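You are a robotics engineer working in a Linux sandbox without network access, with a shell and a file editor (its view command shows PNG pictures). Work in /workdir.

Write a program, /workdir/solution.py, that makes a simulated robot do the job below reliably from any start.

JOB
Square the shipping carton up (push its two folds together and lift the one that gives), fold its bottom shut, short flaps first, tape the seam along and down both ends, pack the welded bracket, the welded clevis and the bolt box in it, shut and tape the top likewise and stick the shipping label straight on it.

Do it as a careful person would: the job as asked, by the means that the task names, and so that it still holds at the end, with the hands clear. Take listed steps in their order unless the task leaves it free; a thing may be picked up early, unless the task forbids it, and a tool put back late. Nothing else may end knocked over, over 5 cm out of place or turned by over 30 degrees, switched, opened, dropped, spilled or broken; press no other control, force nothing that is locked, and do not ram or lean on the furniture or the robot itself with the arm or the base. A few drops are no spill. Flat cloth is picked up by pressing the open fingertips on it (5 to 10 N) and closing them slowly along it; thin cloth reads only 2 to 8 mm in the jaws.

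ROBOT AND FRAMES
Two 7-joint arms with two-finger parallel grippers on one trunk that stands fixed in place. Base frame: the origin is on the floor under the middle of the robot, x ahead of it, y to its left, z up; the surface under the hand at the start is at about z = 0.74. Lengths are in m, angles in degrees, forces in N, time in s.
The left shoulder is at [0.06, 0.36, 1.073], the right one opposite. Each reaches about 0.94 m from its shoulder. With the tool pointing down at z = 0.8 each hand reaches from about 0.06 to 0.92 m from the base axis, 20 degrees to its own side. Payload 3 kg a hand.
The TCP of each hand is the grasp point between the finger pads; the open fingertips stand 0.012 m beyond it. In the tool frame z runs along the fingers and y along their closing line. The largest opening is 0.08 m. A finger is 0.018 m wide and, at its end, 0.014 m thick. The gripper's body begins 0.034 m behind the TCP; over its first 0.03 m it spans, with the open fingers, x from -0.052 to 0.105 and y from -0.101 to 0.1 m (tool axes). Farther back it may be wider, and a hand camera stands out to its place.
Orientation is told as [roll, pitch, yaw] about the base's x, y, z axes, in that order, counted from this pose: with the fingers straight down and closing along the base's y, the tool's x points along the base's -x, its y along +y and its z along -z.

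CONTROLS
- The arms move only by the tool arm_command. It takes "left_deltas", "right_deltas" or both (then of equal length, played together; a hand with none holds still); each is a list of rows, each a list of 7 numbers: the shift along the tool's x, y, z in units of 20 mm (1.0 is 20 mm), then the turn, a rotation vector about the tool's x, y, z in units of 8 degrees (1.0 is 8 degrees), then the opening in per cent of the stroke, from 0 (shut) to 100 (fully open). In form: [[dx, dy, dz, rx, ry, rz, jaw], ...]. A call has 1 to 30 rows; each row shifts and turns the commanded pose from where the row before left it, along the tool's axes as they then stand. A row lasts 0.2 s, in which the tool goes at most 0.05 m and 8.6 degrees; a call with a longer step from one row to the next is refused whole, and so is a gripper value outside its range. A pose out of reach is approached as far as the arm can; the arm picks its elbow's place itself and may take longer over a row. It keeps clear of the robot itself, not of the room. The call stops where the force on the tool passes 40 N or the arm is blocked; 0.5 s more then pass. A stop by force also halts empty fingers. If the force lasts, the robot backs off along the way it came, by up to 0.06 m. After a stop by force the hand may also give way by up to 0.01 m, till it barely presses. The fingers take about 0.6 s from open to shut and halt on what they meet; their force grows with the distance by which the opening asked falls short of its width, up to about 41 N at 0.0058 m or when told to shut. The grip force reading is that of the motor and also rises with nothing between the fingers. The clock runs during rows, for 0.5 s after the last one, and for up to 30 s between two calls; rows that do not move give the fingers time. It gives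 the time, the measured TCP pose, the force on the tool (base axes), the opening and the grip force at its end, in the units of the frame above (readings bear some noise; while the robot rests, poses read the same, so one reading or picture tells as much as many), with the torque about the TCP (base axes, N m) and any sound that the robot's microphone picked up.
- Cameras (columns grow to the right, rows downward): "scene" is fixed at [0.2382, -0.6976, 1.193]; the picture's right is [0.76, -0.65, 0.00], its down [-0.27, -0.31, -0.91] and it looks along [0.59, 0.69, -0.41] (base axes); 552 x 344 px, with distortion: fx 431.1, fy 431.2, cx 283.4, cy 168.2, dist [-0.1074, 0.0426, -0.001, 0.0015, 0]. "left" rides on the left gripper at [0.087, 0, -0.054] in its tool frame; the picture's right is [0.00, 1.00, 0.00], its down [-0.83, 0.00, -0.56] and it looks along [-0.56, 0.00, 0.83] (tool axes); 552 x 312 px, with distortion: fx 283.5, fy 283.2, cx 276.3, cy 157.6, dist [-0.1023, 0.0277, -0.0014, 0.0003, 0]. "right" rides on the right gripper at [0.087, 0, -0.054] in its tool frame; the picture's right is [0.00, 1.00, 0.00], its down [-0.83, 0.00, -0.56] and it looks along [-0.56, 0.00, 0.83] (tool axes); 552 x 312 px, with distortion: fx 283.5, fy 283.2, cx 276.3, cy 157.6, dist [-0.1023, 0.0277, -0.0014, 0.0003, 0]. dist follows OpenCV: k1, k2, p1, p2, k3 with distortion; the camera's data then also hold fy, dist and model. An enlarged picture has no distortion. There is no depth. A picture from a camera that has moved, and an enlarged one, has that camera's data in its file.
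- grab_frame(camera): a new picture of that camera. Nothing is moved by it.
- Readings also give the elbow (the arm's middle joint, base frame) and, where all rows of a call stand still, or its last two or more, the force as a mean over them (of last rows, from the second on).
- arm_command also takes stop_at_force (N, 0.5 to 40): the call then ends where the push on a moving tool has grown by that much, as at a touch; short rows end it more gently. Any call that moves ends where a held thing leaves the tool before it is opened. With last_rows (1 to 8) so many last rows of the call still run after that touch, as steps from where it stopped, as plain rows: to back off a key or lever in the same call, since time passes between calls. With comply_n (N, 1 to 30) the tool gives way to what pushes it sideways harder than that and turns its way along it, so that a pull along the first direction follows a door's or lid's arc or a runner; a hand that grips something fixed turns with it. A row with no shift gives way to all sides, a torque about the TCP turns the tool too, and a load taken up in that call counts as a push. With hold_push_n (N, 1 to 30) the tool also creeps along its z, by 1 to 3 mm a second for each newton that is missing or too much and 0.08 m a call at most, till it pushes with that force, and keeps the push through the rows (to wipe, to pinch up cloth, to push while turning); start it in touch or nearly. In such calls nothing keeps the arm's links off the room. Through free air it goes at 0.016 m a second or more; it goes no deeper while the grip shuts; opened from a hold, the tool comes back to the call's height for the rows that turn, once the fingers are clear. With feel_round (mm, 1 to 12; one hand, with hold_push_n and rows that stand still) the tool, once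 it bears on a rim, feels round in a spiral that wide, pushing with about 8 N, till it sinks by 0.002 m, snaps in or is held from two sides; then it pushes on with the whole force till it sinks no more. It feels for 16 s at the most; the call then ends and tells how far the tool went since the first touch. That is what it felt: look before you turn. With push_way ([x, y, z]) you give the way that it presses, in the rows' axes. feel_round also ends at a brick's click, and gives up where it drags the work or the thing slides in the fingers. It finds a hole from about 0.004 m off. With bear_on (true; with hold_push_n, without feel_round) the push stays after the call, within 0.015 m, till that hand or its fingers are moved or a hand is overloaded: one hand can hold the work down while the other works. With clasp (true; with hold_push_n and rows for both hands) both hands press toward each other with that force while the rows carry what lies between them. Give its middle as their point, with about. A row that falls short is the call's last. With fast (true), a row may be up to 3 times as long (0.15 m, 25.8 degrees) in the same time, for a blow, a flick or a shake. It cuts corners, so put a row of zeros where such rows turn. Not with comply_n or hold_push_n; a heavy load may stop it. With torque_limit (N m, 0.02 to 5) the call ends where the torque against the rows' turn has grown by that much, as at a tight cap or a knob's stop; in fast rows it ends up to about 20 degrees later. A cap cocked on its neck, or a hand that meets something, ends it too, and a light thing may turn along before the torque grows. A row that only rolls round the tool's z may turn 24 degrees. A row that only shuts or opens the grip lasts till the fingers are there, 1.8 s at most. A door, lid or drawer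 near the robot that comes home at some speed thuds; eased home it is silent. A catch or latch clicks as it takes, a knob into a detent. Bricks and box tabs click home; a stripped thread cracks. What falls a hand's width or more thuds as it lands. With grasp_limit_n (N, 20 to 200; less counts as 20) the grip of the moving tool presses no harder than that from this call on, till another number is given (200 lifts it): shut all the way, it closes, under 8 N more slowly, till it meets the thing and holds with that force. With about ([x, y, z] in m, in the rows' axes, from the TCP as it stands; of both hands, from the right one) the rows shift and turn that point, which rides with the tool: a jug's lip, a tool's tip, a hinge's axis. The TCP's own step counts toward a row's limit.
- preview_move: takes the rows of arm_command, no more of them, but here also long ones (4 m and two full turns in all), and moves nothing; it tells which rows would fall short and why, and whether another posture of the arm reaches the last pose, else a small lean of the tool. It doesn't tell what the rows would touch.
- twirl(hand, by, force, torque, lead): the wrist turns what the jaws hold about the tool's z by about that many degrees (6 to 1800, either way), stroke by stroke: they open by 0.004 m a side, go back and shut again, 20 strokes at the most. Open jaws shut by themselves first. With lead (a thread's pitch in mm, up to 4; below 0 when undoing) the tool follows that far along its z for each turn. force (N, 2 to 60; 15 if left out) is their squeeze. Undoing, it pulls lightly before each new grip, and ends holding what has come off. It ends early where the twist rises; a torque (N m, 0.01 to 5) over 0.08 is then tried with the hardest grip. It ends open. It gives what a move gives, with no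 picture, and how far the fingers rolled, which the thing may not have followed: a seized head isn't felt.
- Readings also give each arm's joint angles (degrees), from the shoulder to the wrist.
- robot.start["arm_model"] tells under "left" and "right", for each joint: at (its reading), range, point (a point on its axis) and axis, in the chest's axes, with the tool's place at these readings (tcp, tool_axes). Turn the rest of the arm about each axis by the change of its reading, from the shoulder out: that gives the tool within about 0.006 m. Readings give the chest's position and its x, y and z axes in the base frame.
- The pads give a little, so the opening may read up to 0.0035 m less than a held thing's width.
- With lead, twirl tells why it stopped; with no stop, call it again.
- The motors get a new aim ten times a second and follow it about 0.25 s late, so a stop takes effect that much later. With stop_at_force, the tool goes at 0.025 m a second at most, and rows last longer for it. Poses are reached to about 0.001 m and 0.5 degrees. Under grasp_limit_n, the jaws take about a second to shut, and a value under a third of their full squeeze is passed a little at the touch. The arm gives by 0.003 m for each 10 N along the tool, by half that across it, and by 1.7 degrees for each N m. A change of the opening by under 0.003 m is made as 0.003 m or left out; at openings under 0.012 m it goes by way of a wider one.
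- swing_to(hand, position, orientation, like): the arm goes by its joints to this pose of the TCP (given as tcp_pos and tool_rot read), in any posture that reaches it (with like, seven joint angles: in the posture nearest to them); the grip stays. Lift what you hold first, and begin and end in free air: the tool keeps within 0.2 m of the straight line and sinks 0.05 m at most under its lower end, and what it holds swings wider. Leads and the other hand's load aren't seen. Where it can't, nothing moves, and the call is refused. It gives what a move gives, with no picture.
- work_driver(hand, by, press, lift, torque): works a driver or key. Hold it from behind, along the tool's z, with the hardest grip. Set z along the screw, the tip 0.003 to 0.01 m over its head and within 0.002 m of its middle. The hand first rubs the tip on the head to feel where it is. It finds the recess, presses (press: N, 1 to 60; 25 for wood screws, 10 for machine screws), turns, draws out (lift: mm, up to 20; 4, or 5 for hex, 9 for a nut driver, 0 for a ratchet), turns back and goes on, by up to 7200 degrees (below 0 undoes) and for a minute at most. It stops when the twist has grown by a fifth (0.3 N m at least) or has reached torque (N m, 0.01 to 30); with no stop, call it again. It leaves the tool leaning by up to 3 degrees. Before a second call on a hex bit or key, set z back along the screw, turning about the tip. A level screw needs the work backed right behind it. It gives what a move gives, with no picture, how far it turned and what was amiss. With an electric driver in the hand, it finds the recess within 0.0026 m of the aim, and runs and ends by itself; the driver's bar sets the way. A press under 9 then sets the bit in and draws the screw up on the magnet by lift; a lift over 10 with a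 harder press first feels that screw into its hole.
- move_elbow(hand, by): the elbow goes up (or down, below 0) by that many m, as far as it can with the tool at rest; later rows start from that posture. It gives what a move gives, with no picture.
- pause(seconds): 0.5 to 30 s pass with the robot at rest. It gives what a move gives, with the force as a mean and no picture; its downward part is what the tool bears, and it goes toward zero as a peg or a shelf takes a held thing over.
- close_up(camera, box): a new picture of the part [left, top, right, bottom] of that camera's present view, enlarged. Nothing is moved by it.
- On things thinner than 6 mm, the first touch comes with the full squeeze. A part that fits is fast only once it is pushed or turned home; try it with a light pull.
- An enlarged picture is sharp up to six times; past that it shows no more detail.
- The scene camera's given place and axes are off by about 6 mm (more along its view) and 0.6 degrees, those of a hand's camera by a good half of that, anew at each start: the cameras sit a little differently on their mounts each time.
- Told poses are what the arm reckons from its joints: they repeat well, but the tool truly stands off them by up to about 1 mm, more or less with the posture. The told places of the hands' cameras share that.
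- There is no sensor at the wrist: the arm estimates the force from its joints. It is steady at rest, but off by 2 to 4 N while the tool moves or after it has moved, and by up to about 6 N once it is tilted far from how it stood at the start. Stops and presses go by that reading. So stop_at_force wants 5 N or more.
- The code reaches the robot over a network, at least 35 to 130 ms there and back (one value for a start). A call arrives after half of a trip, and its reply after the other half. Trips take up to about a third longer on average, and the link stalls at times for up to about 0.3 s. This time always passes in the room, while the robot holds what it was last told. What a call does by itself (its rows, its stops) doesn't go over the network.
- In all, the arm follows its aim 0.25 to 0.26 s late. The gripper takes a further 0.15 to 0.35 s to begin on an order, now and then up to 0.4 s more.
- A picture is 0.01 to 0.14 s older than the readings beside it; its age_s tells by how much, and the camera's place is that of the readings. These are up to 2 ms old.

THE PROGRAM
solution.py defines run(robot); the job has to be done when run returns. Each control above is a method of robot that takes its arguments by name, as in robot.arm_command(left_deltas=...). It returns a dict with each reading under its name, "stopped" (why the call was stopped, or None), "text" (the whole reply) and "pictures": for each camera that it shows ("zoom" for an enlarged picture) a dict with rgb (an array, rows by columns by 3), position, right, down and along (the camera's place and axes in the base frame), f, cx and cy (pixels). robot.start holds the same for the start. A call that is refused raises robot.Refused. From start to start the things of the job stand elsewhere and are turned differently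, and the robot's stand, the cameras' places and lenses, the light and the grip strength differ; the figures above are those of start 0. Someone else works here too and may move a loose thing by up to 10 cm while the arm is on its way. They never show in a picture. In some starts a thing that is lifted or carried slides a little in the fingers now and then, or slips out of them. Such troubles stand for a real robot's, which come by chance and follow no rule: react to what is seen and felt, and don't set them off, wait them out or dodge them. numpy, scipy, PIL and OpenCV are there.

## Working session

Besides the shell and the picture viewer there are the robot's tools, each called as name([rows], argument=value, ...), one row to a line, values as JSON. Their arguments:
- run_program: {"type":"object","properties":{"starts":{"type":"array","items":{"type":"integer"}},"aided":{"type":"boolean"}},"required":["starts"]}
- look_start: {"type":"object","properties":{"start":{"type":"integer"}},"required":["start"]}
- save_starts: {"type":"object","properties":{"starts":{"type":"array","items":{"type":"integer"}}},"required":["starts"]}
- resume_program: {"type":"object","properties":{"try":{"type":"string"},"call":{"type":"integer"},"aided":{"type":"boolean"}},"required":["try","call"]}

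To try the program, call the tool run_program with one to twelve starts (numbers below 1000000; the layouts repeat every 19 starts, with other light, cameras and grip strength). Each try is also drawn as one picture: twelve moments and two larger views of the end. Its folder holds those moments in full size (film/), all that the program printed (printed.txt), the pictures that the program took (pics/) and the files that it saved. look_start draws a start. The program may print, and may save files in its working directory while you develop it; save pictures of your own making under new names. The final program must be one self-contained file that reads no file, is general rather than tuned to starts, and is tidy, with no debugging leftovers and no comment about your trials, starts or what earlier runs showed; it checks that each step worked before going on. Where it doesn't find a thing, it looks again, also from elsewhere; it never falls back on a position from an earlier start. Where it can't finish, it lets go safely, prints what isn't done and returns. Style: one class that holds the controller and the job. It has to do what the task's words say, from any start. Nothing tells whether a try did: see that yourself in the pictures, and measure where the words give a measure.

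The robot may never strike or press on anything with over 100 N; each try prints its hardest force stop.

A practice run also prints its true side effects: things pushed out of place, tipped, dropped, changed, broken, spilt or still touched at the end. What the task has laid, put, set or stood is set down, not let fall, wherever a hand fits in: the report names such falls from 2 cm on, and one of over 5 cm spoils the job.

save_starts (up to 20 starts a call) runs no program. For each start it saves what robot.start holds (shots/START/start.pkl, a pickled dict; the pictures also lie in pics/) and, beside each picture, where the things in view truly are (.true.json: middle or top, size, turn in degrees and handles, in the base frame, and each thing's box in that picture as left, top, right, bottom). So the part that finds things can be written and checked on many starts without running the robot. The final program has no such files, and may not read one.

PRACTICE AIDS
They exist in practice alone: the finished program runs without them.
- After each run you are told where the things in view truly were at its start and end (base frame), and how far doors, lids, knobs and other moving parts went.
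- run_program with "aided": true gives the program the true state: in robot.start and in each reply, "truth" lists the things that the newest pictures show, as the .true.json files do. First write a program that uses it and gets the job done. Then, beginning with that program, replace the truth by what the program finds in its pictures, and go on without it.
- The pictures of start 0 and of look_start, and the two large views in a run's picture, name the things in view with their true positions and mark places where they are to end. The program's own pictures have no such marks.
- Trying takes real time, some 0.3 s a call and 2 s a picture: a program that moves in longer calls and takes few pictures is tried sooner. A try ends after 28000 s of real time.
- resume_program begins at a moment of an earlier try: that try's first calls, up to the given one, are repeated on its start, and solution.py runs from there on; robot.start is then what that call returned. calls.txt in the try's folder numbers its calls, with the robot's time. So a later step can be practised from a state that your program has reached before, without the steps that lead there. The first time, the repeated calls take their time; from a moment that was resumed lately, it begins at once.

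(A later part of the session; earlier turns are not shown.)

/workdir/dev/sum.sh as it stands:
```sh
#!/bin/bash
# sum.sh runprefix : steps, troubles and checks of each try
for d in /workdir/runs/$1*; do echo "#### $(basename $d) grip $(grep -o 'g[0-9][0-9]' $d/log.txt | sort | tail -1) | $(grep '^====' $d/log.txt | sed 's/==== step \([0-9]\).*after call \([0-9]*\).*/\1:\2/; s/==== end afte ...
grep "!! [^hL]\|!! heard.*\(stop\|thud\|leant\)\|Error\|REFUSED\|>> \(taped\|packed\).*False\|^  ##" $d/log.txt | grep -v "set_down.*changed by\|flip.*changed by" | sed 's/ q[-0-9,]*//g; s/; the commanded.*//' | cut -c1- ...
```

run_program(starts=[312,313,314,315,316,317,318,322,323,324,325,328], aided=true)

```text
start 312: the program ran to its end; ended at 846 s after 405 calls; force stops 0; side effects: none; picture: runs/112_start312/film.png
truly, at the start (base frame, m): shipping carton middle [0.722, -0.087, 0.742], turned -84.0 degrees; welded bracket middle [0.773, 0.327, 0.759], turned 53.0 degrees; shipping carton inside top [0.678, -0.092, 0.818], turned -84.0 degrees; welded clevis middle [0.59, 0.06, 0.759], turned 172.0 degrees; bolt box middle [0.649, 0.181, 0.756], turned -57.0 degrees; shipping label middle [0.803, 0.145, 0.815], turned -124.0 degrees; shipping carton back bottom flap middle [0.65, -0.246, 0.751], turned to 0.0 degrees (shut 90.0, open 0.0); shipping carton back wall middle [0.738, -0.237, 0.751], turned to 178.0 degrees (shut 90.0, open 0.0); shipping carton front bottom flap middle [0.634, -0.097, 0.742], turned to 0.0 degrees (shut 90.0, open 0.0); shipping carton left bottom flap middle [0.634, -0.062, 0.748], turned to 0.0 degrees (shut 90.0, open 0.0); shipping carton back top flap middle [0.827, -0.227, 0.751], turned to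 0.0 degrees (shut 90.0, open 0.0); red tape gun middle [0.732, -0.491, 0.769], turned 0.0 degrees; shipping carton left wall middle [0.719, -0.053, 0.748], turned to 2.0 degrees (shut 90.0, open 0.0); label feeder middle [0.825, 0.131, 0.777], turned -124.0 degrees; shipping carton front top flap middle [0.811, -0.078, 0.742], turned to 0.0 degrees (shut 90.0, open 0.0); shipping carton left top flap middle [0.803, -0.043, 0.748], turned to 0.0 degrees (shut 90.0, open 0.0)
truly, at the end (base frame, m): shipping carton middle [0.669, -0.268, 0.792], turned 173.0 degrees; shipping label middle [0.673, -0.19, 0.845], turned -97.0 degrees; shipping carton front top flap middle [0.674, -0.23, 0.843], turned to 90.2 degrees (shut 90.0, open 0.0); red tape gun middle [0.737, -0.492, 0.769], turned 0.0 degrees; shipping carton right top flap middle [0.602, -0.181, 0.839], turned to 89.9 degrees (shut 90.0, open 0.0); shipping carton right wall middle [0.564, -0.178, 0.792], turned to 87.4 degrees (shut 90.0, open 0.0)
truly, parts that move: shipping carton back bottom flap turns from 90 (shut) to 0 (open) degrees: 0 at the start, -1.5 to 90.3 on the way, 90 at the end; shipping carton back wall turns from 90 (shut) to 0 (open) degrees: 178 at the start, 45 to 178 on the way, 92.6 at the end; shipping carton front bottom flap turns from 90 (shut) to 0 (open) degrees: 0 at the start, -1.5 to 90.3 on the way, 90 at the end; shipping carton left bottom flap turns from 90 (shut) to 0 (open) degrees: 0 at the start, 0 to 114.7 on the way, 89.7 at the end; shipping carton back top flap turns from 90 (shut) to 0 (open) degrees: 0 at the start, -142.6 to 90.3 on the way, 90.2 at the end; shipping carton left wall turns from 90 (shut) to 0 (open) degrees: 2 at the start, 2 to 135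 on the way, 87.4 at the end; shipping carton front top flap turns from 90 (shut) to 0 (open) degrees: 0 at the start, -143.4 to 90.3 on the way, 90.2 at the end; shipping carton left top flap turns from 90 (shut) to 0 (open) degrees: 0 at the start, 0 to 118.8 on the way, 89.9 at the end

start 313: the program ran to its end; ended at 844 s after 394 calls; force stops 0; side effects: none; picture: runs/112_start313/film.png
truly, at the start (base frame, m): shipping carton middle [0.73, -0.225, 0.742], turned -90.0 degrees; welded bracket middle [0.693, -0.057, 0.759], turned -128.0 degrees; shipping carton inside top [0.685, -0.225, 0.818], turned -90.0 degrees; welded clevis middle [0.646, 0.134, 0.759], turned -104.0 degrees; bolt box middle [0.768, 0.122, 0.756], turned 112.0 degrees; shipping label middle [0.82, -0.01, 0.815], turned -90.0 degrees; shipping carton back bottom flap middle [0.641, -0.375, 0.751], turned to 0.0 degrees (shut 90.0, open 0.0); shipping carton front bottom flap middle [0.641, -0.225, 0.742], turned to 0.0 degrees (shut 90.0, open 0.0); shipping carton left bottom flap middle [0.645, -0.19, 0.748], turned to 0.0 degrees (shut 90.0, open 0.0); shipping carton right bottom flap middle [0.645, -0.41, 0.744], turned to -0.0 degrees (shut 90.0, open 0.0); label feeder middle [0.846, -0.01, 0.777], turned -90.0 degrees; shipping carton back wall middle [0.73, -0.375, 0.751], turned to 178.0 degrees (shut 90.0, open 0.0); shipping carton left wall middle [0.73, -0.19, 0.748], turned to 2.0 degrees (shut 90.0, open 0.0); shipping carton right wall middle [0.73, -0.41, 0.744], turned to 2.0 degrees (shut 90.0, open 0.0); shipping carton back top flap middle [0.819, -0.375, 0.751], turned to 0.0 degrees (shut 90.0, open 0.0); shipping carton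 front top flap middle [0.819, -0.225, 0.742], turned to 0.0 degrees (shut 90.0, open 0.0)
truly, at the end (base frame, m): shipping carton middle [0.666, -0.346, 0.792], turned 171.0 degrees; shipping label middle [0.673, -0.27, 0.845], turned -100.0 degrees; shipping carton front top flap middle [0.672, -0.308, 0.843], turned to 90.2 degrees (shut 90.0, open 0.0); shipping carton right top flap middle [0.603, -0.256, 0.839], turned to 89.9 degrees (shut 90.0, open 0.0); shipping carton right wall middle [0.565, -0.251, 0.792], turned to 87.4 degrees (shut 90.0, open 0.0); shipping carton back top flap middle [0.679, -0.231, 0.843], turned to 90.2 degrees (shut 90.0, open 0.0); shipping carton left top flap middle [0.748, -0.283, 0.839], turned to 89.9 degrees (shut 90.0, open 0.0); red tape gun middle [0.747, -0.603, 0.769], turned 10.0 degrees; shipping carton front bottom flap middle [0.672, -0.308, 0.742], turned to 90.0 degrees (shut 90.0, open 0.0)
truly, parts that move: shipping carton back bottom flap turns from 90 (shut) to 0 (open) degrees: 0 at the start, -0.7 to 90.3 on the way, 90 at the end; shipping carton front bottom flap turns from 90 (shut) to 0 (open) degrees: 0 at the start, -0.8 to 90.3 on the way, 90 at the end; shipping carton left bottom flap turns from 90 (shut) to 0 (open) degrees: 0 at the start, 0 to 118 on the way, 89.7 at the end; shipping carton right bottom flap turns from 90 (shut) to 0 (open) degrees: -0 at the start, -0 to 119.2 on the way, 89.7 at the end; shipping carton back wall turns from 90 (shut) to 0 (open) degrees: 178 at the start, 45 to 178 on the way, 92.6 at the end; shipping carton left wall turns from 90 (shut) to 0 (open) degrees: 2 at the start, 2 to 135 on the way, 87.4 at the end; shipping carton right wall turns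 from 90 (shut) to 0 (open) degrees: 2 at the start, 2 to 135 on the way, 87.4 at the end; shipping carton back top flap turns from 90 (shut) to 0 (open) degrees: 0 at the start, -142.5 to 90.3 on the way, 90.2 at the end

start 314: the program ran to its end; ended at 849 s after 408 calls; force stops 0; side effects: none; picture: runs/112_start314/film.png
truly, at the start (base frame, m): shipping carton middle [0.767, -0.164, 0.742], turned -101.0 degrees; welded bracket middle [0.672, 0.054, 0.759], turned 148.0 degrees; shipping carton inside top [0.723, -0.156, 0.818], turned -101.0 degrees; welded clevis middle [0.577, 0.12, 0.759], turned -111.0 degrees; bolt box middle [0.811, 0.175, 0.756], turned 39.0 degrees; shipping label middle [0.82, 0.04, 0.815], turned -90.0 degrees; shipping carton back bottom flap middle [0.651, -0.294, 0.751], turned to 0.0 degrees (shut 90.0, open 0.0); shipping carton front bottom flap middle [0.68, -0.147, 0.742], turned to 0.0 degrees (shut 90.0, open 0.0); shipping carton left bottom flap middle [0.69, -0.114, 0.748], turned to 0.0 degrees (shut 90.0, open 0.0); shipping carton back wall middle [0.738, -0.311, 0.751], turned to 178.0 degrees (shut 90.0, open 0.0); label feeder middle [0.846, 0.04, 0.777], turned -90.0 degrees; shipping carton left wall middle [0.774, -0.13, 0.748], turned to 2.0 degrees (shut 90.0, open 0.0); shipping carton back top flap middle [0.825, -0.328, 0.751], turned to 0.0 degrees (shut 90.0, open 0.0)
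truly, at the end (base frame, m): shipping carton middle [0.665, -0.333, 0.792], turned 172.0 degrees; shipping label middle [0.678, -0.258, 0.845], turned -98.0 degrees; shipping carton front top flap middle [0.671, -0.296, 0.843], turned to 90.2 degrees (shut 90.0, open 0.0); shipping carton right top flap middle [0.6, -0.245, 0.839], turned to 89.9 degrees (shut 90.0, open 0.0); shipping carton right wall middle [0.562, -0.242, 0.792], turned to 87.4 degrees (shut 90.0, open 0.0); shipping carton back top flap middle [0.674, -0.218, 0.843], turned to 90.2 degrees (shut 90.0, open 0.0); shipping carton left top flap middle [0.745, -0.268, 0.839], turned to 89.9 degrees (shut 90.0, open 0.0); red tape gun middle [0.753, -0.555, 0.769], turned 10.0 degrees
truly, parts that move: shipping carton back bottom flap turns from 90 (shut) to 0 (open) degrees: 0 at the start, -1.3 to 90.3 on the way, 90 at the end; shipping carton front bottom flap turns from 90 (shut) to 0 (open) degrees: 0 at the start, -1.4 to 90.3 on the way, 90 at the end; shipping carton left bottom flap turns from 90 (shut) to 0 (open) degrees: 0 at the start, 0 to 116.1 on the way, 89.7 at the end; shipping carton back wall turns from 90 (shut) to 0 (open) degrees: 178 at the start, 45 to 178 on the way, 92.6 at the end; shipping carton left wall turns from 90 (shut) to 0 (open) degrees: 2 at the start, 2 to 135 on the way, 87.4 at the end; shipping carton back top flap turns from 90 (shut) to 0 (open) degrees: 0 at the start, -142.4 to 90.3 on the way, 90.2 at the end; shipping carton left top flap turns from 90 (shut) to 0 (open) degrees: 0 at the start, 0 to 116.6 on the way, 89.9 at the end; shipping carton front top flap turns from 90 (shut) to 0 (open) degrees: 0 at the start, -141.8 to 90.3 on the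 way, 90.2 at the end

start 315: the program ran to its end; ended at 855 s after 385 calls; force stops 0; side effects: none; picture: runs/112_start315/film.png
truly, at the start (base frame, m): shipping carton middle [0.738, -0.197, 0.742], turned -110.0 degrees; welded bracket middle [0.693, 0.002, 0.759], turned -113.0 degrees; shipping carton inside top [0.697, -0.182, 0.818], turned -110.0 degrees; welded clevis middle [0.763, 0.276, 0.759], turned 50.0 degrees; bolt box middle [0.689, 0.154, 0.756], turned -27.0 degrees; shipping label middle [0.851, 0.047, 0.815], turned -93.0 degrees; shipping carton back bottom flap middle [0.604, -0.308, 0.751], turned to 0.0 degrees (shut 90.0, open 0.0); shipping carton right bottom flap middle [0.595, -0.342, 0.744], turned to -0.0 degrees (shut 90.0, open 0.0); shipping carton back wall middle [0.687, -0.338, 0.751], turned to 178.0 degrees (shut 90.0, open 0.0); shipping carton front bottom flap middle [0.655, -0.167, 0.742], turned to 0.0 degrees (shut 90.0, open 0.0); shipping carton left bottom flap middle [0.671, -0.135, 0.748], turned to 0.0 degrees (shut 90.0, open 0.0); shipping carton back top flap middle [0.77, -0.369, 0.751], turned to 0.0 degrees (shut 90.0, open 0.0); shipping carton left wall middle [0.75, -0.164, 0.748], turned to 2.0 degrees (shut 90.0, open 0.0); label feeder middle [0.877, 0.046, 0.777], turned -93.0 degrees; shipping carton front top flap middle [0.822, -0.228, 0.742], turned to 0.0 degrees (shut 90.0, open 0.0); shipping carton left top flap middle [0.83, -0.194, 0.748], turned to 0.0 degrees (shut 90.0, open 0.0)
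truly, at the end (base frame, m): shipping carton middle [0.665, -0.341, 0.792], turned 171.0 degrees; shipping label middle [0.674, -0.266, 0.845], turned -99.0 degrees; shipping carton front top flap middle [0.671, -0.303, 0.843], turned to 90.2 degrees (shut 90.0, open 0.0); shipping carton right top flap middle [0.601, -0.252, 0.839], turned to 89.9 degrees (shut 90.0, open 0.0); shipping carton right wall middle [0.563, -0.247, 0.792], turned to 87.4 degrees (shut 90.0, open 0.0); shipping carton back top flap middle [0.676, -0.226, 0.843], turned to 90.2 degrees (shut 90.0, open 0.0); red tape gun middle [0.754, -0.575, 0.769], turned 12.0 degrees
truly, parts that move: shipping carton back bottom flap turns from 90 (shut) to 0 (open) degrees: 0 at the start, -1.3 to 90.3 on the way, 90 at the end; shipping carton right bottom flap turns from 90 (shut) to 0 (open) degrees: -0 at the start, -0 to 118.4 on the way, 89.7 at the end; shipping carton back wall turns from 90 (shut) to 0 (open) degrees: 178 at the start, 45 to 178 on the way, 92.6 at the end; shipping carton front bottom flap turns from 90 (shut) to 0 (open) degrees: 0 at the start, -1.2 to 90.3 on the way, 90 at the end; shipping carton left bottom flap turns from 90 (shut) to 0 (open) degrees: 0 at the start, 0 to 115.4 on the way, 89.7 at the end; shipping carton back top flap turns from 90 (shut) to 0 (open) degrees: 0 at the start, -142.8 to 90.3 on the way, 90.2 at the end; shipping carton left wall turns from 90 (shut) to 0 (open) degrees: 2 at the start, 2 to 135 on the way, 87.4 at the end; shipping carton front top flap turns from 90 (shut) to 0 (open) degrees: 0 at the start, -142.6 to 90.3 on the way, 90.2 at the end

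start 316: the program ran to its end; ended at 517 s after 279 calls; force stops 0; side effects: none; picture: runs/112_start316/film.png
truly, at the start (base frame, m): shipping carton middle [0.78, -0.225, 0.742], turned -90.0 degrees; welded bracket middle [0.704, -0.079, 0.759], turned -180.0 degrees; shipping carton inside top [0.735, -0.225, 0.818], turned -90.0 degrees; welded clevis middle [0.716, 0.167, 0.759], turned 44.0 degrees; bolt box middle [0.774, 0.029, 0.756], turned -138.0 degrees; shipping label middle [0.87, -0.01, 0.815], turned -90.0 degrees; shipping carton back bottom flap middle [0.691, -0.375, 0.751], turned to 0.0 degrees (shut 90.0, open 0.0); shipping carton front bottom flap middle [0.691, -0.225, 0.742], turned to 0.0 degrees (shut 90.0, open 0.0); label feeder middle [0.896, -0.01, 0.777], turned -90.0 degrees; shipping carton left bottom flap middle [0.695, -0.19, 0.748], turned to 0.0 degrees (shut 90.0, open 0.0); shipping carton right bottom flap middle [0.695, -0.41, 0.744], turned to -0.0 degrees (shut 90.0, open 0.0)
truly, at the end (base frame, m): shipping carton middle [0.047, -0.493, 0.155], turned -113.0 degrees; welded bracket middle [0.627, 0.103, 0.759], turned -160.0 degrees; welded clevis middle [0.716, 0.167, 0.759], turned 44.0 degrees; bolt box middle [0.627, 0.278, 0.756], turned -157.0 degrees; shipping label middle [0.87, -0.01, 0.815], turned -90.0 degrees; label feeder middle [0.896, -0.01, 0.777], turned -90.0 degrees
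truly, parts that move: shipping carton back bottom flap turns from 90 (shut) to 0 (open) degrees: 0 at the start, -1.5 to 90.3 on the way, 52.4 at the end; shipping carton front bottom flap turns from 90 (shut) to 0 (open) degrees: 0 at the start, -1.5 to 90.3 on the way, 52.5 at the end; shipping carton left bottom flap turns from 90 (shut) to 0 (open) degrees: 0 at the start, 0 to 119.5 on the way, 88.7 at the end; shipping carton right bottom flap turns from 90 (shut) to 0 (open) degrees: -0 at the start, -0 to 118.3 on the way, 88.6 at the end; shipping carton back wall turns from 90 (shut) to 0 (open) degrees: 178 at the start, 45 to 178 on the way, 92.1 at the end; shipping carton right wall turns from 90 (shut) to 0 (open) degrees: 2 at the start, 2 to 135 on the way, 87.9 at the end; shipping carton back top flap turns from 90 (shut) to 0 (open) degrees: 0 at the start, -1.3 to 5.7 on the way, -1.3 at the end; shipping carton right top flap turns from 90 (shut) to 0 (open) degrees: -0 at the start, -0 to 1.3 on the way, 1.3 at the end
RuntimeError: the upright carton can't be made out

start 317: the program ran to its end; ended at 860 s after 403 calls; force stops 0; side effects: welded bracket was let fall 2 cm into its place; welded clevis was let fall 2 cm into its place; picture: runs/112_start317/film.png
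truly, at the start (base frame, m): shipping carton middle [0.713, -0.201, 0.742], turned -62.0 degrees; welded bracket middle [0.622, 0.031, 0.759], turned -163.0 degrees; shipping carton inside top [0.673, -0.222, 0.818], turned -62.0 degrees; welded clevis middle [0.607, 0.264, 0.759], turned 123.0 degrees; bolt box middle [0.594, 0.161, 0.756], turned 81.0 degrees; shipping label middle [0.778, 0.054, 0.815], turned -60.0 degrees; label feeder middle [0.8, 0.067, 0.777], turned -60.0 degrees; shipping carton left bottom flap middle [0.621, -0.21, 0.748], turned to 0.0 degrees (shut 90.0, open 0.0); shipping carton front bottom flap middle [0.634, -0.243, 0.742], turned to 0.0 degrees (shut 90.0, open 0.0); shipping carton left wall middle [0.696, -0.17, 0.748], turned to 2.0 degrees (shut 90.0, open 0.0); shipping carton back bottom flap middle [0.705, -0.375, 0.751], turned to 0.0 degrees (shut 90.0, open 0.0); shipping carton left top flap middle [0.771, -0.13, 0.748], turned to 0.0 degrees (shut 90.0, open 0.0); shipping carton right bottom flap middle [0.725, -0.404, 0.744], turned to -0.0 degrees (shut 90.0, open 0.0); shipping carton back wall middle [0.784, -0.333, 0.751], turned to 178.0 degrees (shut 90.0, open 0.0); shipping carton front top flap middle [0.791, -0.159, 0.742], turned to 0.0 degrees (shut 90.0, open 0.0)
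truly, at the end (base frame, m): shipping carton middle [0.667, -0.318, 0.792], turned 172.0 degrees; shipping label middle [0.668, -0.242, 0.845], turned -99.0 degrees; shipping carton front top flap middle [0.672, -0.28, 0.843], turned to 90.2 degrees (shut 90.0, open 0.0); shipping carton right top flap middle [0.602, -0.229, 0.839], turned to 89.9 degrees (shut 90.0, open 0.0); shipping carton right wall middle [0.564, -0.225, 0.792], turned to 87.4 degrees (shut 90.0, open 0.0); shipping carton back top flap middle [0.677, -0.203, 0.843], turned to 90.2 degrees (shut 90.0, open 0.0); red tape gun middle [0.759, -0.529, 0.769], turned 5.0 degrees
truly, parts that move: shipping carton left bottom flap turns from 90 (shut) to 0 (open) degrees: 0 at the start, 0 to 115.1 on the way, 89.7 at the end; shipping carton front bottom flap turns from 90 (shut) to 0 (open) degrees: 0 at the start, -1.5 to 90.3 on the way, 90 at the end; shipping carton left wall turns from 90 (shut) to 0 (open) degrees: 2 at the start, 2 to 135 on the way, 87.4 at the end; shipping carton back bottom flap turns from 90 (shut) to 0 (open) degrees: 0 at the start, -2.1 to 90.3 on the way, 90 at the end; shipping carton left top flap turns from 90 (shut) to 0 (open) degrees: 0 at the start, 0 to 119.8 on the way, 89.9 at the end; shipping carton right bottom flap turns from 90 (shut) to 0 (open) degrees: -0 at the start, -0 to 119.3 on the way, 89.7 at the end; shipping carton back wall turns from 90 (shut) to 0 (open) degrees: 178 at the start, 45 to 178 on the way, 92.6 at the end; shipping carton front top flap turns from 90 (shut) to 0 (open) degrees: 0 at the start, -144.3 to 90.3 on the way, 90.2 at the end

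start 318: the program ran to its end; ended at 822 s after 391 calls; force stops 0; side effects: none; picture: runs/112_start318/film.png
truly, at the start (base frame, m): shipping carton middle [0.73, -0.175, 0.742], turned -90.0 degrees; welded bracket middle [0.719, 0.241, 0.759], turned 88.0 degrees; shipping carton inside top [0.685, -0.175, 0.818], turned -90.0 degrees; welded clevis middle [0.661, 0.15, 0.759], turned 21.0 degrees; bolt box middle [0.608, 0.006, 0.756], turned 144.0 degrees; shipping label middle [0.82, 0.04, 0.815], turned -90.0 degrees; shipping carton back bottom flap middle [0.641, -0.325, 0.751], turned to 0.0 degrees (shut 90.0, open 0.0); shipping carton right bottom flap middle [0.645, -0.36, 0.744], turned to -0.0 degrees (shut 90.0, open 0.0); shipping carton front bottom flap middle [0.641, -0.175, 0.742], turned to 0.0 degrees (shut 90.0, open 0.0); shipping carton back wall middle [0.73, -0.325, 0.751], turned to 178.0 degrees (shut 90.0, open 0.0); shipping carton left bottom flap middle [0.645, -0.14, 0.748], turned to 0.0 degrees (shut 90.0, open 0.0); shipping carton right wall middle [0.73, -0.36, 0.744], turned to 2.0 degrees (shut 90.0, open 0.0); shipping carton left wall middle [0.73, -0.14, 0.748], turned to 2.0 degrees (shut 90.0, open 0.0); shipping carton back top flap middle [0.819, -0.325, 0.751], turned to 0.0 degrees (shut 90.0, open 0.0); shipping carton right top flap middle [0.815, -0.36, 0.744], turned to -0.0 degrees (shut 90.0, open 0.0); shipping carton front top flap middle [0.819, -0.175, 0.742], turned to 0.0 degrees (shut 90.0, open 0.0)
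truly, at the end (base frame, m): shipping carton middle [0.664, -0.336, 0.792], turned 171.0 degrees; shipping label middle [0.668, -0.261, 0.845], turned -99.0 degrees; shipping carton front top flap middle [0.67, -0.298, 0.843], turned to 90.2 degrees (shut 90.0, open 0.0); shipping carton right top flap middle [0.6, -0.247, 0.839], turned to 89.9 degrees (shut 90.0, open 0.0); shipping carton right wall middle [0.562, -0.242, 0.792], turned to 87.4 degrees (shut 90.0, open 0.0); shipping carton back top flap middle [0.675, -0.221, 0.843], turned to 90.2 degrees (shut 90.0, open 0.0); red tape gun middle [0.75, -0.556, 0.769], turned 9.0 degrees
truly, parts that move: shipping carton back bottom flap turns from 90 (shut) to 0 (open) degrees: 0 at the start, -1.5 to 90.3 on the way, 90 at the end; shipping carton right bottom flap turns from 90 (shut) to 0 (open) degrees: -0 at the start, -0 to 118.3 on the way, 89.7 at the end; shipping carton front bottom flap turns from 90 (shut) to 0 (open) degrees: 0 at the start, -1.5 to 90.3 on the way, 90 at the end; shipping carton back wall turns from 90 (shut) to 0 (open) degrees: 178 at the start, 45 to 178 on the way, 92.6 at the end; shipping carton left bottom flap turns from 90 (shut) to 0 (open) degrees: 0 at the start, 0 to 115.4 on the way, 89.7 at the end; shipping carton right wall turns from 90 (shut) to 0 (open) degrees: 2 at the start, 2 to 135 on the way, 87.4 at the end; shipping carton left wall turns from 90 (shut) to 0 (open) degrees: 2 at the start, 2 to 135 on the way, 87.4 at the end; shipping carton back top flap turns from 90 (shut) to 0 (open) degrees: 0 at the start, -142.6 to 90.3 on the way, 90.2 at the end

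start 322: the program ran to its end; ended at 873 s after 402 calls; force stops 0; side effects: bolt box was let fall 2 cm into its place; picture: runs/112_start322/film.png
truly, at the start (base frame, m): shipping carton middle [0.73, -0.275, 0.742], turned -90.0 degrees; welded bracket middle [0.638, -0.13, 0.759], turned -179.0 degrees; shipping carton inside top [0.686, -0.275, 0.818], turned -90.0 degrees; welded clevis middle [0.626, 0.086, 0.759], turned -176.0 degrees; bolt box middle [0.709, -0.048, 0.756], turned -74.0 degrees; shipping label middle [0.82, -0.06, 0.815], turned -90.0 degrees; shipping carton front bottom flap middle [0.641, -0.275, 0.742], turned to 0.0 degrees (shut 90.0, open 0.0); shipping carton left bottom flap middle [0.645, -0.24, 0.748], turned to 0.0 degrees (shut 90.0, open 0.0); shipping carton back bottom flap middle [0.641, -0.425, 0.751], turned to 0.0 degrees (shut 90.0, open 0.0); shipping carton right bottom flap middle [0.645, -0.46, 0.744], turned to -0.0 degrees (shut 90.0, open 0.0); label feeder middle [0.846, -0.06, 0.777], turned -90.0 degrees; shipping carton left wall middle [0.73, -0.24, 0.748], turned to 2.0 degrees (shut 90.0, open 0.0); shipping carton back wall middle [0.73, -0.425, 0.751], turned to 178.0 degrees (shut 90.0, open 0.0); shipping carton right wall middle [0.73, -0.46, 0.744], turned to 2.0 degrees (shut 90.0, open 0.0); shipping carton left top flap middle [0.815, -0.24, 0.748], turned to 0.0 degrees (shut 90.0, open 0.0); shipping carton front top flap middle [0.819, -0.275, 0.742], turned to 0.0 degrees (shut 90.0, open 0.0)
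truly, at the end (base frame, m): shipping carton middle [0.663, -0.348, 0.792], turned 170.0 degrees; shipping label middle [0.67, -0.272, 0.845], turned -99.0 degrees; shipping carton front top flap middle [0.67, -0.311, 0.843], turned to 90.2 degrees (shut 90.0, open 0.0); shipping carton right top flap middle [0.601, -0.258, 0.839], turned to 89.9 degrees (shut 90.0, open 0.0); shipping carton right wall middle [0.563, -0.253, 0.792], turned to 87.4 degrees (shut 90.0, open 0.0); shipping carton back top flap middle [0.676, -0.234, 0.843], turned to 90.2 degrees (shut 90.0, open 0.0); shipping carton left top flap middle [0.746, -0.286, 0.839], turned to 89.9 degrees (shut 90.0, open 0.0); red tape gun middle [0.748, -0.656, 0.769], turned 9.0 degrees; shipping carton left wall middle [0.783, -0.291, 0.792], turned to 87.4 degrees (shut 90.0, open 0.0); shipping carton back wall middle [0.683, -0.196, 0.792], turned to 92.6 degrees (shut 90.0, open 0.0)
truly, parts that move: shipping carton front bottom flap turns from 90 (shut) to 0 (open) degrees: 0 at the start, -1.5 to 90.3 on the way, 90 at the end; shipping carton left bottom flap turns from 90 (shut) to 0 (open) degrees: 0 at the start, 0 to 120.2 on the way, 89.7 at the end; shipping carton back bottom flap turns from 90 (shut) to 0 (open) degrees: 0 at the start, -1.5 to 90.3 on the way, 90 at the end; shipping carton right bottom flap turns from 90 (shut) to 0 (open) degrees: -0 at the start, -0 to 118 on the way, 89.7 at the end; shipping carton left wall turns from 90 (shut) to 0 (open) degrees: 2 at the start, 2 to 135 on the way, 87.4 at the end; shipping carton back wall turns from 90 (shut) to 0 (open) degrees: 178 at the start, 45 to 178 on the way, 92.6 at the end; shipping carton right wall turns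 from 90 (shut) to 0 (open) degrees: 2 at the start, 2 to 135 on the way, 87.4 at the end; shipping carton left top flap turns from 90 (shut) to 0 (open) degrees: 0 at the start, 0 to 120 on the way, 89.9 at the end

start 323: the program ran to its end; ended at 885 s after 417 calls; force stops 0; side effects: none; picture: runs/112_start323/film.png
truly, at the start (base frame, m): shipping carton middle [0.73, -0.075, 0.742], turned -90.0 degrees; welded bracket middle [0.712, 0.127, 0.759], turned -101.0 degrees; shipping carton inside top [0.685, -0.075, 0.818], turned -90.0 degrees; welded clevis middle [0.706, 0.284, 0.759], turned 32.0 degrees; bolt box middle [0.587, 0.106, 0.756], turned 147.0 degrees; shipping label middle [0.82, 0.14, 0.815], turned -90.0 degrees; shipping carton back bottom flap middle [0.641, -0.225, 0.751], turned to 0.0 degrees (shut 90.0, open 0.0); shipping carton back wall middle [0.73, -0.225, 0.751], turned to 178.0 degrees (shut 90.0, open 0.0); shipping carton front bottom flap middle [0.641, -0.075, 0.742], turned to 0.0 degrees (shut 90.0, open 0.0); shipping carton left bottom flap middle [0.645, -0.04, 0.748], turned to 0.0 degrees (shut 90.0, open 0.0); shipping carton left wall middle [0.73, -0.04, 0.748], turned to 2.0 degrees (shut 90.0, open 0.0); shipping carton back top flap middle [0.819, -0.225, 0.751], turned to 0.0 degrees (shut 90.0, open 0.0); label feeder middle [0.846, 0.14, 0.777], turned -90.0 degrees; shipping carton front top flap middle [0.819, -0.075, 0.742], turned to 0.0 degrees (shut 90.0, open 0.0); red tape gun middle [0.744, -0.456, 0.769], turned 10.0 degrees; shipping carton left top flap middle [0.815, -0.04, 0.748], turned to 0.0 degrees (shut 90.0, open 0.0)
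truly, at the end (base frame, m): shipping carton middle [0.664, -0.257, 0.792], turned 172.0 degrees; shipping label middle [0.671, -0.181, 0.845], turned -99.0 degrees; shipping carton front top flap middle [0.669, -0.219, 0.843], turned to 90.0 degrees (shut 90.0, open 0.0); red tape gun middle [0.747, -0.459, 0.769], turned 10.0 degrees; shipping carton right top flap middle [0.599, -0.168, 0.839], turned to 89.8 degrees (shut 90.0, open 0.0); shipping carton right wall middle [0.561, -0.164, 0.792], turned to 87.4 degrees (shut 90.0, open 0.0)
truly, parts that move: shipping carton back bottom flap turns from 90 (shut) to 0 (open) degrees: 0 at the start, -1.5 to 90.2 on the way, 90 at the end; shipping carton back wall turns from 90 (shut) to 0 (open) degrees: 178 at the start, 45 to 178 on the way, 92.6 at the end; shipping carton front bottom flap turns from 90 (shut) to 0 (open) degrees: 0 at the start, -1.6 to 90.2 on the way, 90 at the end; shipping carton left bottom flap turns from 90 (shut) to 0 (open) degrees: 0 at the start, 0 to 114.1 on the way, 89.7 at the end; shipping carton left wall turns from 90 (shut) to 0 (open) degrees: 2 at the start, 2 to 135 on the way, 87.4 at the end; shipping carton back top flap turns from 90 (shut) to 0 (open) degrees: 0 at the start, -141.2 to 90.3 on the way, 90.1 at the end; shipping carton front top flap turns from 90 (shut) to 0 (open) degrees: 0 at the start, -143 to 90.3 on the way, 90 at the end; shipping carton left top flap turns from 90 (shut) to 0 (open) degrees: 0 at the start, 0 to 119.2 on the way, 89.8 at the end

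start 324: the program ran to its end; ended at 884 s after 424 calls; force stops 0; side effects: none; picture: runs/112_start324/film.png
truly, at the start (base frame, m): shipping carton middle [0.743, -0.088, 0.742], turned -95.0 degrees; welded bracket middle [0.848, 0.288, 0.759], turned -32.0 degrees; shipping carton inside top [0.699, -0.083, 0.818], turned -95.0 degrees; welded clevis middle [0.751, 0.363, 0.759], turned -174.0 degrees; bolt box middle [0.693, 0.172, 0.756], turned 154.0 degrees; shipping label middle [0.893, 0.136, 0.815], turned -80.0 degrees; shipping carton back bottom flap middle [0.64, -0.228, 0.751], turned to 0.0 degrees (shut 90.0, open 0.0); shipping carton back wall middle [0.729, -0.237, 0.751], turned to 178.0 degrees (shut 90.0, open 0.0); shipping carton right bottom flap middle [0.641, -0.264, 0.744], turned to -0.0 degrees (shut 90.0, open 0.0); shipping carton right wall middle [0.726, -0.272, 0.744], turned to 2.0 degrees (shut 90.0, open 0.0); shipping carton front bottom flap middle [0.655, -0.079, 0.742], turned to 0.0 degrees (shut 90.0, open 0.0); shipping carton left bottom flap middle [0.662, -0.045, 0.748], turned to 0.0 degrees (shut 90.0, open 0.0); shipping carton back top flap middle [0.817, -0.245, 0.751], turned to 0.0 degrees (shut 90.0, open 0.0); shipping carton left wall middle [0.747, -0.053, 0.748], turned to 2.0 degrees (shut 90.0, open 0.0); shipping carton right top flap middle [0.81, -0.28, 0.744], turned to -0.0 degrees (shut 90.0, open 0.0); shipping carton front top flap middle [0.832, -0.096, 0.742], turned to 0.0 degrees (shut 90.0, open 0.0)
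truly, at the end (base frame, m): shipping carton middle [0.666, -0.268, 0.792], turned 173.0 degrees; shipping label middle [0.671, -0.193, 0.845], turned -97.0 degrees; shipping carton front top flap middle [0.671, -0.23, 0.843], turned to 90.2 degrees (shut 90.0, open 0.0); shipping carton right top flap middle [0.6, -0.181, 0.839], turned to 89.9 degrees (shut 90.0, open 0.0); shipping carton right wall middle [0.562, -0.178, 0.792], turned to 87.4 degrees (shut 90.0, open 0.0); shipping carton left top flap middle [0.746, -0.203, 0.839], turned to 89.9 degrees (shut 90.0, open 0.0)
truly, parts that move: shipping carton back bottom flap turns from 90 (shut) to 0 (open) degrees: 0 at the start, -1.4 to 90.3 on the way, 90 at the end; shipping carton back wall turns from 90 (shut) to 0 (open) degrees: 178 at the start, 45 to 178 on the way, 92.6 at the end; shipping carton right bottom flap turns from 90 (shut) to 0 (open) degrees: -0 at the start, -0 to 113.7 on the way, 89.7 at the end; shipping carton right wall turns from 90 (shut) to 0 (open) degrees: 2 at the start, 2 to 135 on the way, 87.4 at the end; shipping carton front bottom flap turns from 90 (shut) to 0 (open) degrees: 0 at the start, -2.7 to 90.3 on the way, 90 at the end; shipping carton left bottom flap turns from 90 (shut) to 0 (open) degrees: 0 at the start, 0 to 116.7 on the way, 89.7 at the end; shipping carton back top flap turns from 90 (shut) to 0 (open) degrees: 0 at the start, -141.6 to 90.3 on the way, 90.2 at the end; shipping carton left wall turns from 90 (shut) to 0 (open) degrees: 2 at the start, 2 to 135 on the way, 87.4 at the end

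start 325: the program ran to its end; ended at 920 s after 446 calls; force stops 0; side effects: bolt box was let fall 2 cm into its place; picture: runs/112_start325/film.png
truly, at the start (base frame, m): shipping carton middle [0.779, -0.292, 0.742], turned -101.0 degrees; welded bracket middle [0.726, -0.062, 0.759], turned -101.0 degrees; shipping carton inside top [0.735, -0.284, 0.818], turned -101.0 degrees; welded clevis middle [0.606, 0.076, 0.759], turned -38.0 degrees; bolt box middle [0.615, -0.074, 0.756], turned 27.0 degrees; shipping label middle [0.82, -0.06, 0.815], turned -90.0 degrees; label feeder middle [0.846, -0.06, 0.777], turned -90.0 degrees; shipping carton back bottom flap middle [0.664, -0.423, 0.751], turned to 0.0 degrees (shut 90.0, open 0.0); shipping carton right bottom flap middle [0.661, -0.458, 0.744], turned to -0.0 degrees (shut 90.0, open 0.0); shipping carton front bottom flap middle [0.692, -0.276, 0.742], turned to 0.0 degrees (shut 90.0, open 0.0)
truly, at the end (base frame, m): shipping carton middle [0.667, -0.345, 0.792], turned 172.0 degrees; shipping label middle [0.679, -0.268, 0.845], turned -99.0 degrees; shipping carton front top flap middle [0.673, -0.308, 0.843], turned to 90.2 degrees (shut 90.0, open 0.0); shipping carton right top flap middle [0.602, -0.257, 0.839], turned to 90.0 degrees (shut 90.0, open 0.0); shipping carton right wall middle [0.564, -0.253, 0.792], turned to 87.4 degrees (shut 90.0, open 0.0); shipping carton back top flap middle [0.677, -0.23, 0.843], turned to 90.3 degrees (shut 90.0, open 0.0); shipping carton left top flap middle [0.748, -0.281, 0.839], turned to 90.0 degrees (shut 90.0, open 0.0); red tape gun middle [0.754, -0.667, 0.769], turned 11.0 degrees
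truly, parts that move: shipping carton back bottom flap turns from 90 (shut) to 0 (open) degrees: 0 at the start, -0.7 to 90.3 on the way, 90 at the end; shipping carton right bottom flap turns from 90 (shut) to 0 (open) degrees: -0 at the start, -0 to 120 on the way, 89.7 at the end; shipping carton front bottom flap turns from 90 (shut) to 0 (open) degrees: 0 at the start, -0.9 to 90.3 on the way, 90 at the end; shipping carton back wall turns from 90 (shut) to 0 (open) degrees: 178 at the start, 45 to 178 on the way, 92.6 at the end; shipping carton right wall turns from 90 (shut) to 0 (open) degrees: 2 at the start, 2 to 135 on the way, 87.4 at the end; shipping carton left bottom flap turns from 90 (shut) to 0 (open) degrees: 0 at the start, 0 to 118.6 on the way, 89.7 at the end; shipping carton left wall turns from 90 (shut) to 0 (open) degrees: 2 at the start, 2 to 135 on the way, 87.4 at the end; shipping carton back top flap turns from 90 (shut) to 0 (open) degrees: 0 at the start, -142.1 to 90.3 on the way, 90.3 at the end

start 328: the program ran to its end; ended at 843 s after 397 calls; force stops 0; side effects: none; picture: runs/112_start328/film.png
truly, at the start (base frame, m): welded bracket middle [0.687, -0.113, 0.759], turned -3.0 degrees; shipping carton inside top [0.67, -0.336, 0.818], turned -73.0 degrees; welded clevis middle [0.78, 0.083, 0.759], turned 149.0 degrees; bolt box middle [0.718, -0.015, 0.756], turned 123.0 degrees; shipping label middle [0.852, -0.087, 0.815], turned -106.0 degrees; shipping carton front bottom flap middle [0.628, -0.349, 0.742], turned to 0.0 degrees (shut 90.0, open 0.0); shipping carton left bottom flap middle [0.621, -0.314, 0.748], turned to 0.0 degrees (shut 90.0, open 0.0); shipping carton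 back bottom flap middle [0.672, -0.492, 0.751], turned to 0.0 degrees (shut 90.0, open 0.0); shipping carton right bottom flap middle [0.686, -0.525, 0.744], turned to -0.0 degrees (shut 90.0, open 0.0); shipping carton left wall middle [0.702, -0.289, 0.748], turned to 2.0 degrees (shut 90.0, open 0.0); shipping carton back wall middle [0.757, -0.466, 0.751], turned to 178.0 degrees (shut 90.0, open 0.0); shipping carton left top flap middle [0.784, -0.264, 0.748], turned to 0.0 degrees (shut 90.0, open 0.0); shipping carton front top flap middle [0.798, -0.297, 0.742], turned to 0.0 degrees (shut 90.0, open 0.0); shipping carton back top flap middle [0.841, -0.44, 0.751], turned to 0.0 degrees (shut 90.0, open 0.0); red tape gun middle [0.749, -0.703, 0.769], turned 33.0 degrees
truly, at the end (base frame, m): shipping carton middle [0.663, -0.348, 0.792], turned 172.0 degrees; shipping label middle [0.67, -0.27, 0.845], turned -97.0 degrees; shipping carton front top flap middle [0.668, -0.31, 0.843], turned to 90.2 degrees (shut 90.0, open 0.0); shipping carton right top flap middle [0.597, -0.26, 0.839], turned to 90.0 degrees (shut 90.0, open 0.0); shipping carton right wall middle [0.559, -0.257, 0.792], turned to 87.4 degrees (shut 90.0, open 0.0); shipping carton back top flap middle [0.671, -0.233, 0.843], turned to 90.3 degrees (shut 90.0, open 0.0); shipping carton left top flap middle [0.742, -0.283, 0.839], turned to 90.0 degrees (shut 90.0, open 0.0); red tape gun middle [0.758, -0.698, 0.769], turned 32.0 degrees; shipping carton back wall middle [0.676, -0.195, 0.792], turned to 92.6 degrees (shut 90.0, open 0.0); shipping carton left wall middle [0.78, -0.286, 0.792], turned to 87.4 degrees (shut 90.0, open 0.0)
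truly, parts that move: shipping carton front bottom flap turns from 90 (shut) to 0 (open) degrees: 0 at the start, -1.2 to 90.3 on the way, 90 at the end; shipping carton left bottom flap turns from 90 (shut) to 0 (open) degrees: 0 at the start, 0 to 116.8 on the way, 89.7 at the end; shipping carton back bottom flap turns from 90 (shut) to 0 (open) degrees: 0 at the start, -1 to 90.3 on the way, 90 at the end; shipping carton right bottom flap turns from 90 (shut) to 0 (open) degrees: -0 at the start, -0 to 118.7 on the way, 89.7 at the end; shipping carton left wall turns from 90 (shut) to 0 (open) degrees: 2 at the start, 2 to 135 on the way, 87.4 at the end; shipping carton back wall turns from 90 (shut) to 0 (open) degrees: 178 at the start, 45 to 178 on the way, 92.6 at the end; shipping carton left top flap turns from 90 (shut) to 0 (open) degrees: 0 at the start, 0 to 118.2 on the way, 90 at the end; shipping carton front top flap turns from 90 (shut) to 0 (open) degrees: 0 at the start, -143 to 90.3 on the way, 90.2 at the end
```

```bash
cd /workdir; ls runs | tail -15; dev/sum.sh 112 2>&1 | head -120
```

```text
111_start309
111_start310
111_start311
112_start312
112_start313
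112_start314
112_start315
112_start316
112_start317
112_start318
112_start322
112_start323
112_start324
112_start325
112_start328
#### 112_start312 grip g37 | 0:0 1:6 2:86 3:121 4:172 5:194 6:280 7:319 8:370 end 403 
#### 112_start313 grip g30 | 0:0 1:6 2:80 3:114 4:166 5:188 6:272 7:311 8:361 end 392 
#141 281 draw_tape/tape_end R 390,-229,1034 F1,1,-4 w22.0g29 !! right hand out of reach, approached as far as the arm can: row 4 (row 4: joint 4 at its end (1 is at the shoulder); short by 0.004 m and 1.0 degre
#### 112_start314 grip g42 | 0:0 1:6 2:85 3:121 4:173 5:195 6:282 7:322 8:373 end 406 
#### 112_start315 grip g34 | 0:0 1:6 2:78 3:113 4:165 5:187 6:261 7:300 8:351 end 384 
#### 112_start316 grip g31 | 0:0 1:6 2:92 3:128 
#139 261 tape_once/draw_tape R 818,-285,1059 F0,-1,5 w0.0g23 !! stopped in row 25 (right hand): the held thing left the tool
    raise RuntimeError(self.state["stopped"] or "a pose is out of reach")
RuntimeError: stopped in row 25 (right hand): the held thing left the tool
  >> taped () False
#166 314 mend/drag_gun R 933,-181,808 F2,-1,2 w40.1 !! stopped in row 2 (right hand): the force on the tool changed by as much as was asked
#169 322 mend/drag_gun R 876,-474,808 F3,1,10 w40.3 !! heard: thud
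#175 338 mend/drag_gun R 834,-582,809 F2,-0,3 w40.1 !! stopped in row 2 (right hand): the force on the tool changed by as much as was asked
#183 353 mend/drag_gun R 836,-586,809 F1,-1,4 w40.1 !! stopped in row 2 (right hand): the force on the tool changed by as much as was asked
#191 368 mend/drag_gun R 833,-585,809 F0,-0,3 w40.1 !! stopped in row 2 (right hand): the force on the tool changed by as much as was asked
#199 382 mend/drag_gun R 834,-588,809 F1,-0,4 w40.1 !! stopped in row 2 (right hand): the force on the tool changed by as much as was asked
#207 397 mend/drag_gun R 833,-587,809 F2,-1,5 w40.1 !! stopped in row 2 (right hand): the force on the tool changed by as much as was asked
#214 411 mend/drag_gun R 834,-588,809 F0,-1,2 w40.1 !! stopped in row 2 (right hand): the force on the tool changed by as much as was asked
#222 426 mend/drag_gun R 833,-588,809 F1,-1,4 w40.1 !! stopped in row 2 (right hand): the force on the tool changed by as much as was asked
#230 441 mend/drag_gun R 833,-589,809 F2,-0,3 w40.1 !! stopped in row 2 (right hand): the force on the tool changed by as much as was asked
#### 112_start317 grip g33 | 0:0 1:15 2:88 3:122 4:172 5:194 6:280 7:317 8:370 end 401 
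#### 112_start318 grip g36 | 0:0 1:6 2:78 3:112 4:162 5:184 6:270 7:308 8:358 end 390 
#### 112_start322 grip g28 | 0:0 1:6 2:90 3:125 4:175 5:197 6:268 7:319 8:370 end 401 
#### 112_start323 grip g40 | 0:0 1:12 2:98 3:133 4:184 5:206 6:293 7:332 8:383 end 416 
#### 112_start324 grip g22 | 0:0 1:6 2:73 3:107 4:156 5:178 6:293 7:331 8:389 end 422 
#221 446 relay/travel L 701,280,828 F1,-0,-0 w0.0g14 !! stopped in row 5 (left hand): the held thing left the tool
    raise RuntimeError(self.state["stopped"] or "a pose is out of reach")
RuntimeError: stopped in row 5 (left hand): the held thing left the tool
  >> packed ('clevis',) False
#364 762 tape_once/return_gun R 771,-507,821 F1,-1,-1 w0.0g17 !! stopped in row 24 (right hand): the held thing left the tool
    raise RuntimeError(self.state["stopped"] or "a pose is out of reach")
RuntimeError: stopped in row 24 (right hand): the held thing left the tool
#### 112_start325 grip g29 | 0:0 1:6 2:125 3:161 4:211 5:233 6:302 7:354 8:414 end 445 
#27 47 relay/travel L 692,-30,880 F-0,1,0 w0.0g21 !! heard: thud stopped in row 7 (left hand): the held thing left the tool
    raise RuntimeError(self.state["stopped"] or "a pose is out of reach")
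RuntimeError: stopped in row 7 (left hand): the held thing left the tool
#266 520 repeat/put_in R 714,-309,811 F-2,1,1 w0.0g22 !! stopped in row 12 (right hand): the held thing left the tool
    raise RuntimeError(self.state["stopped"] or "a pose is out of reach")
RuntimeError: stopped in row 12 (right hand): the held thing left the tool
#390 804 return_gun/set_down R 715,-682,801 F-1,1,2 w0.0g22 !! stopped in row 2 (right hand): the held thing left the tool
    raise RuntimeError(self.state["stopped"] or "a pose is out of reach")
RuntimeError: stopped in row 2 (right hand): the held thing left the tool
#### 112_start328 grip g40 | 0:0 1:6 2:87 3:123 4:175 5:197 6:271 7:310 8:365 end 395 
```

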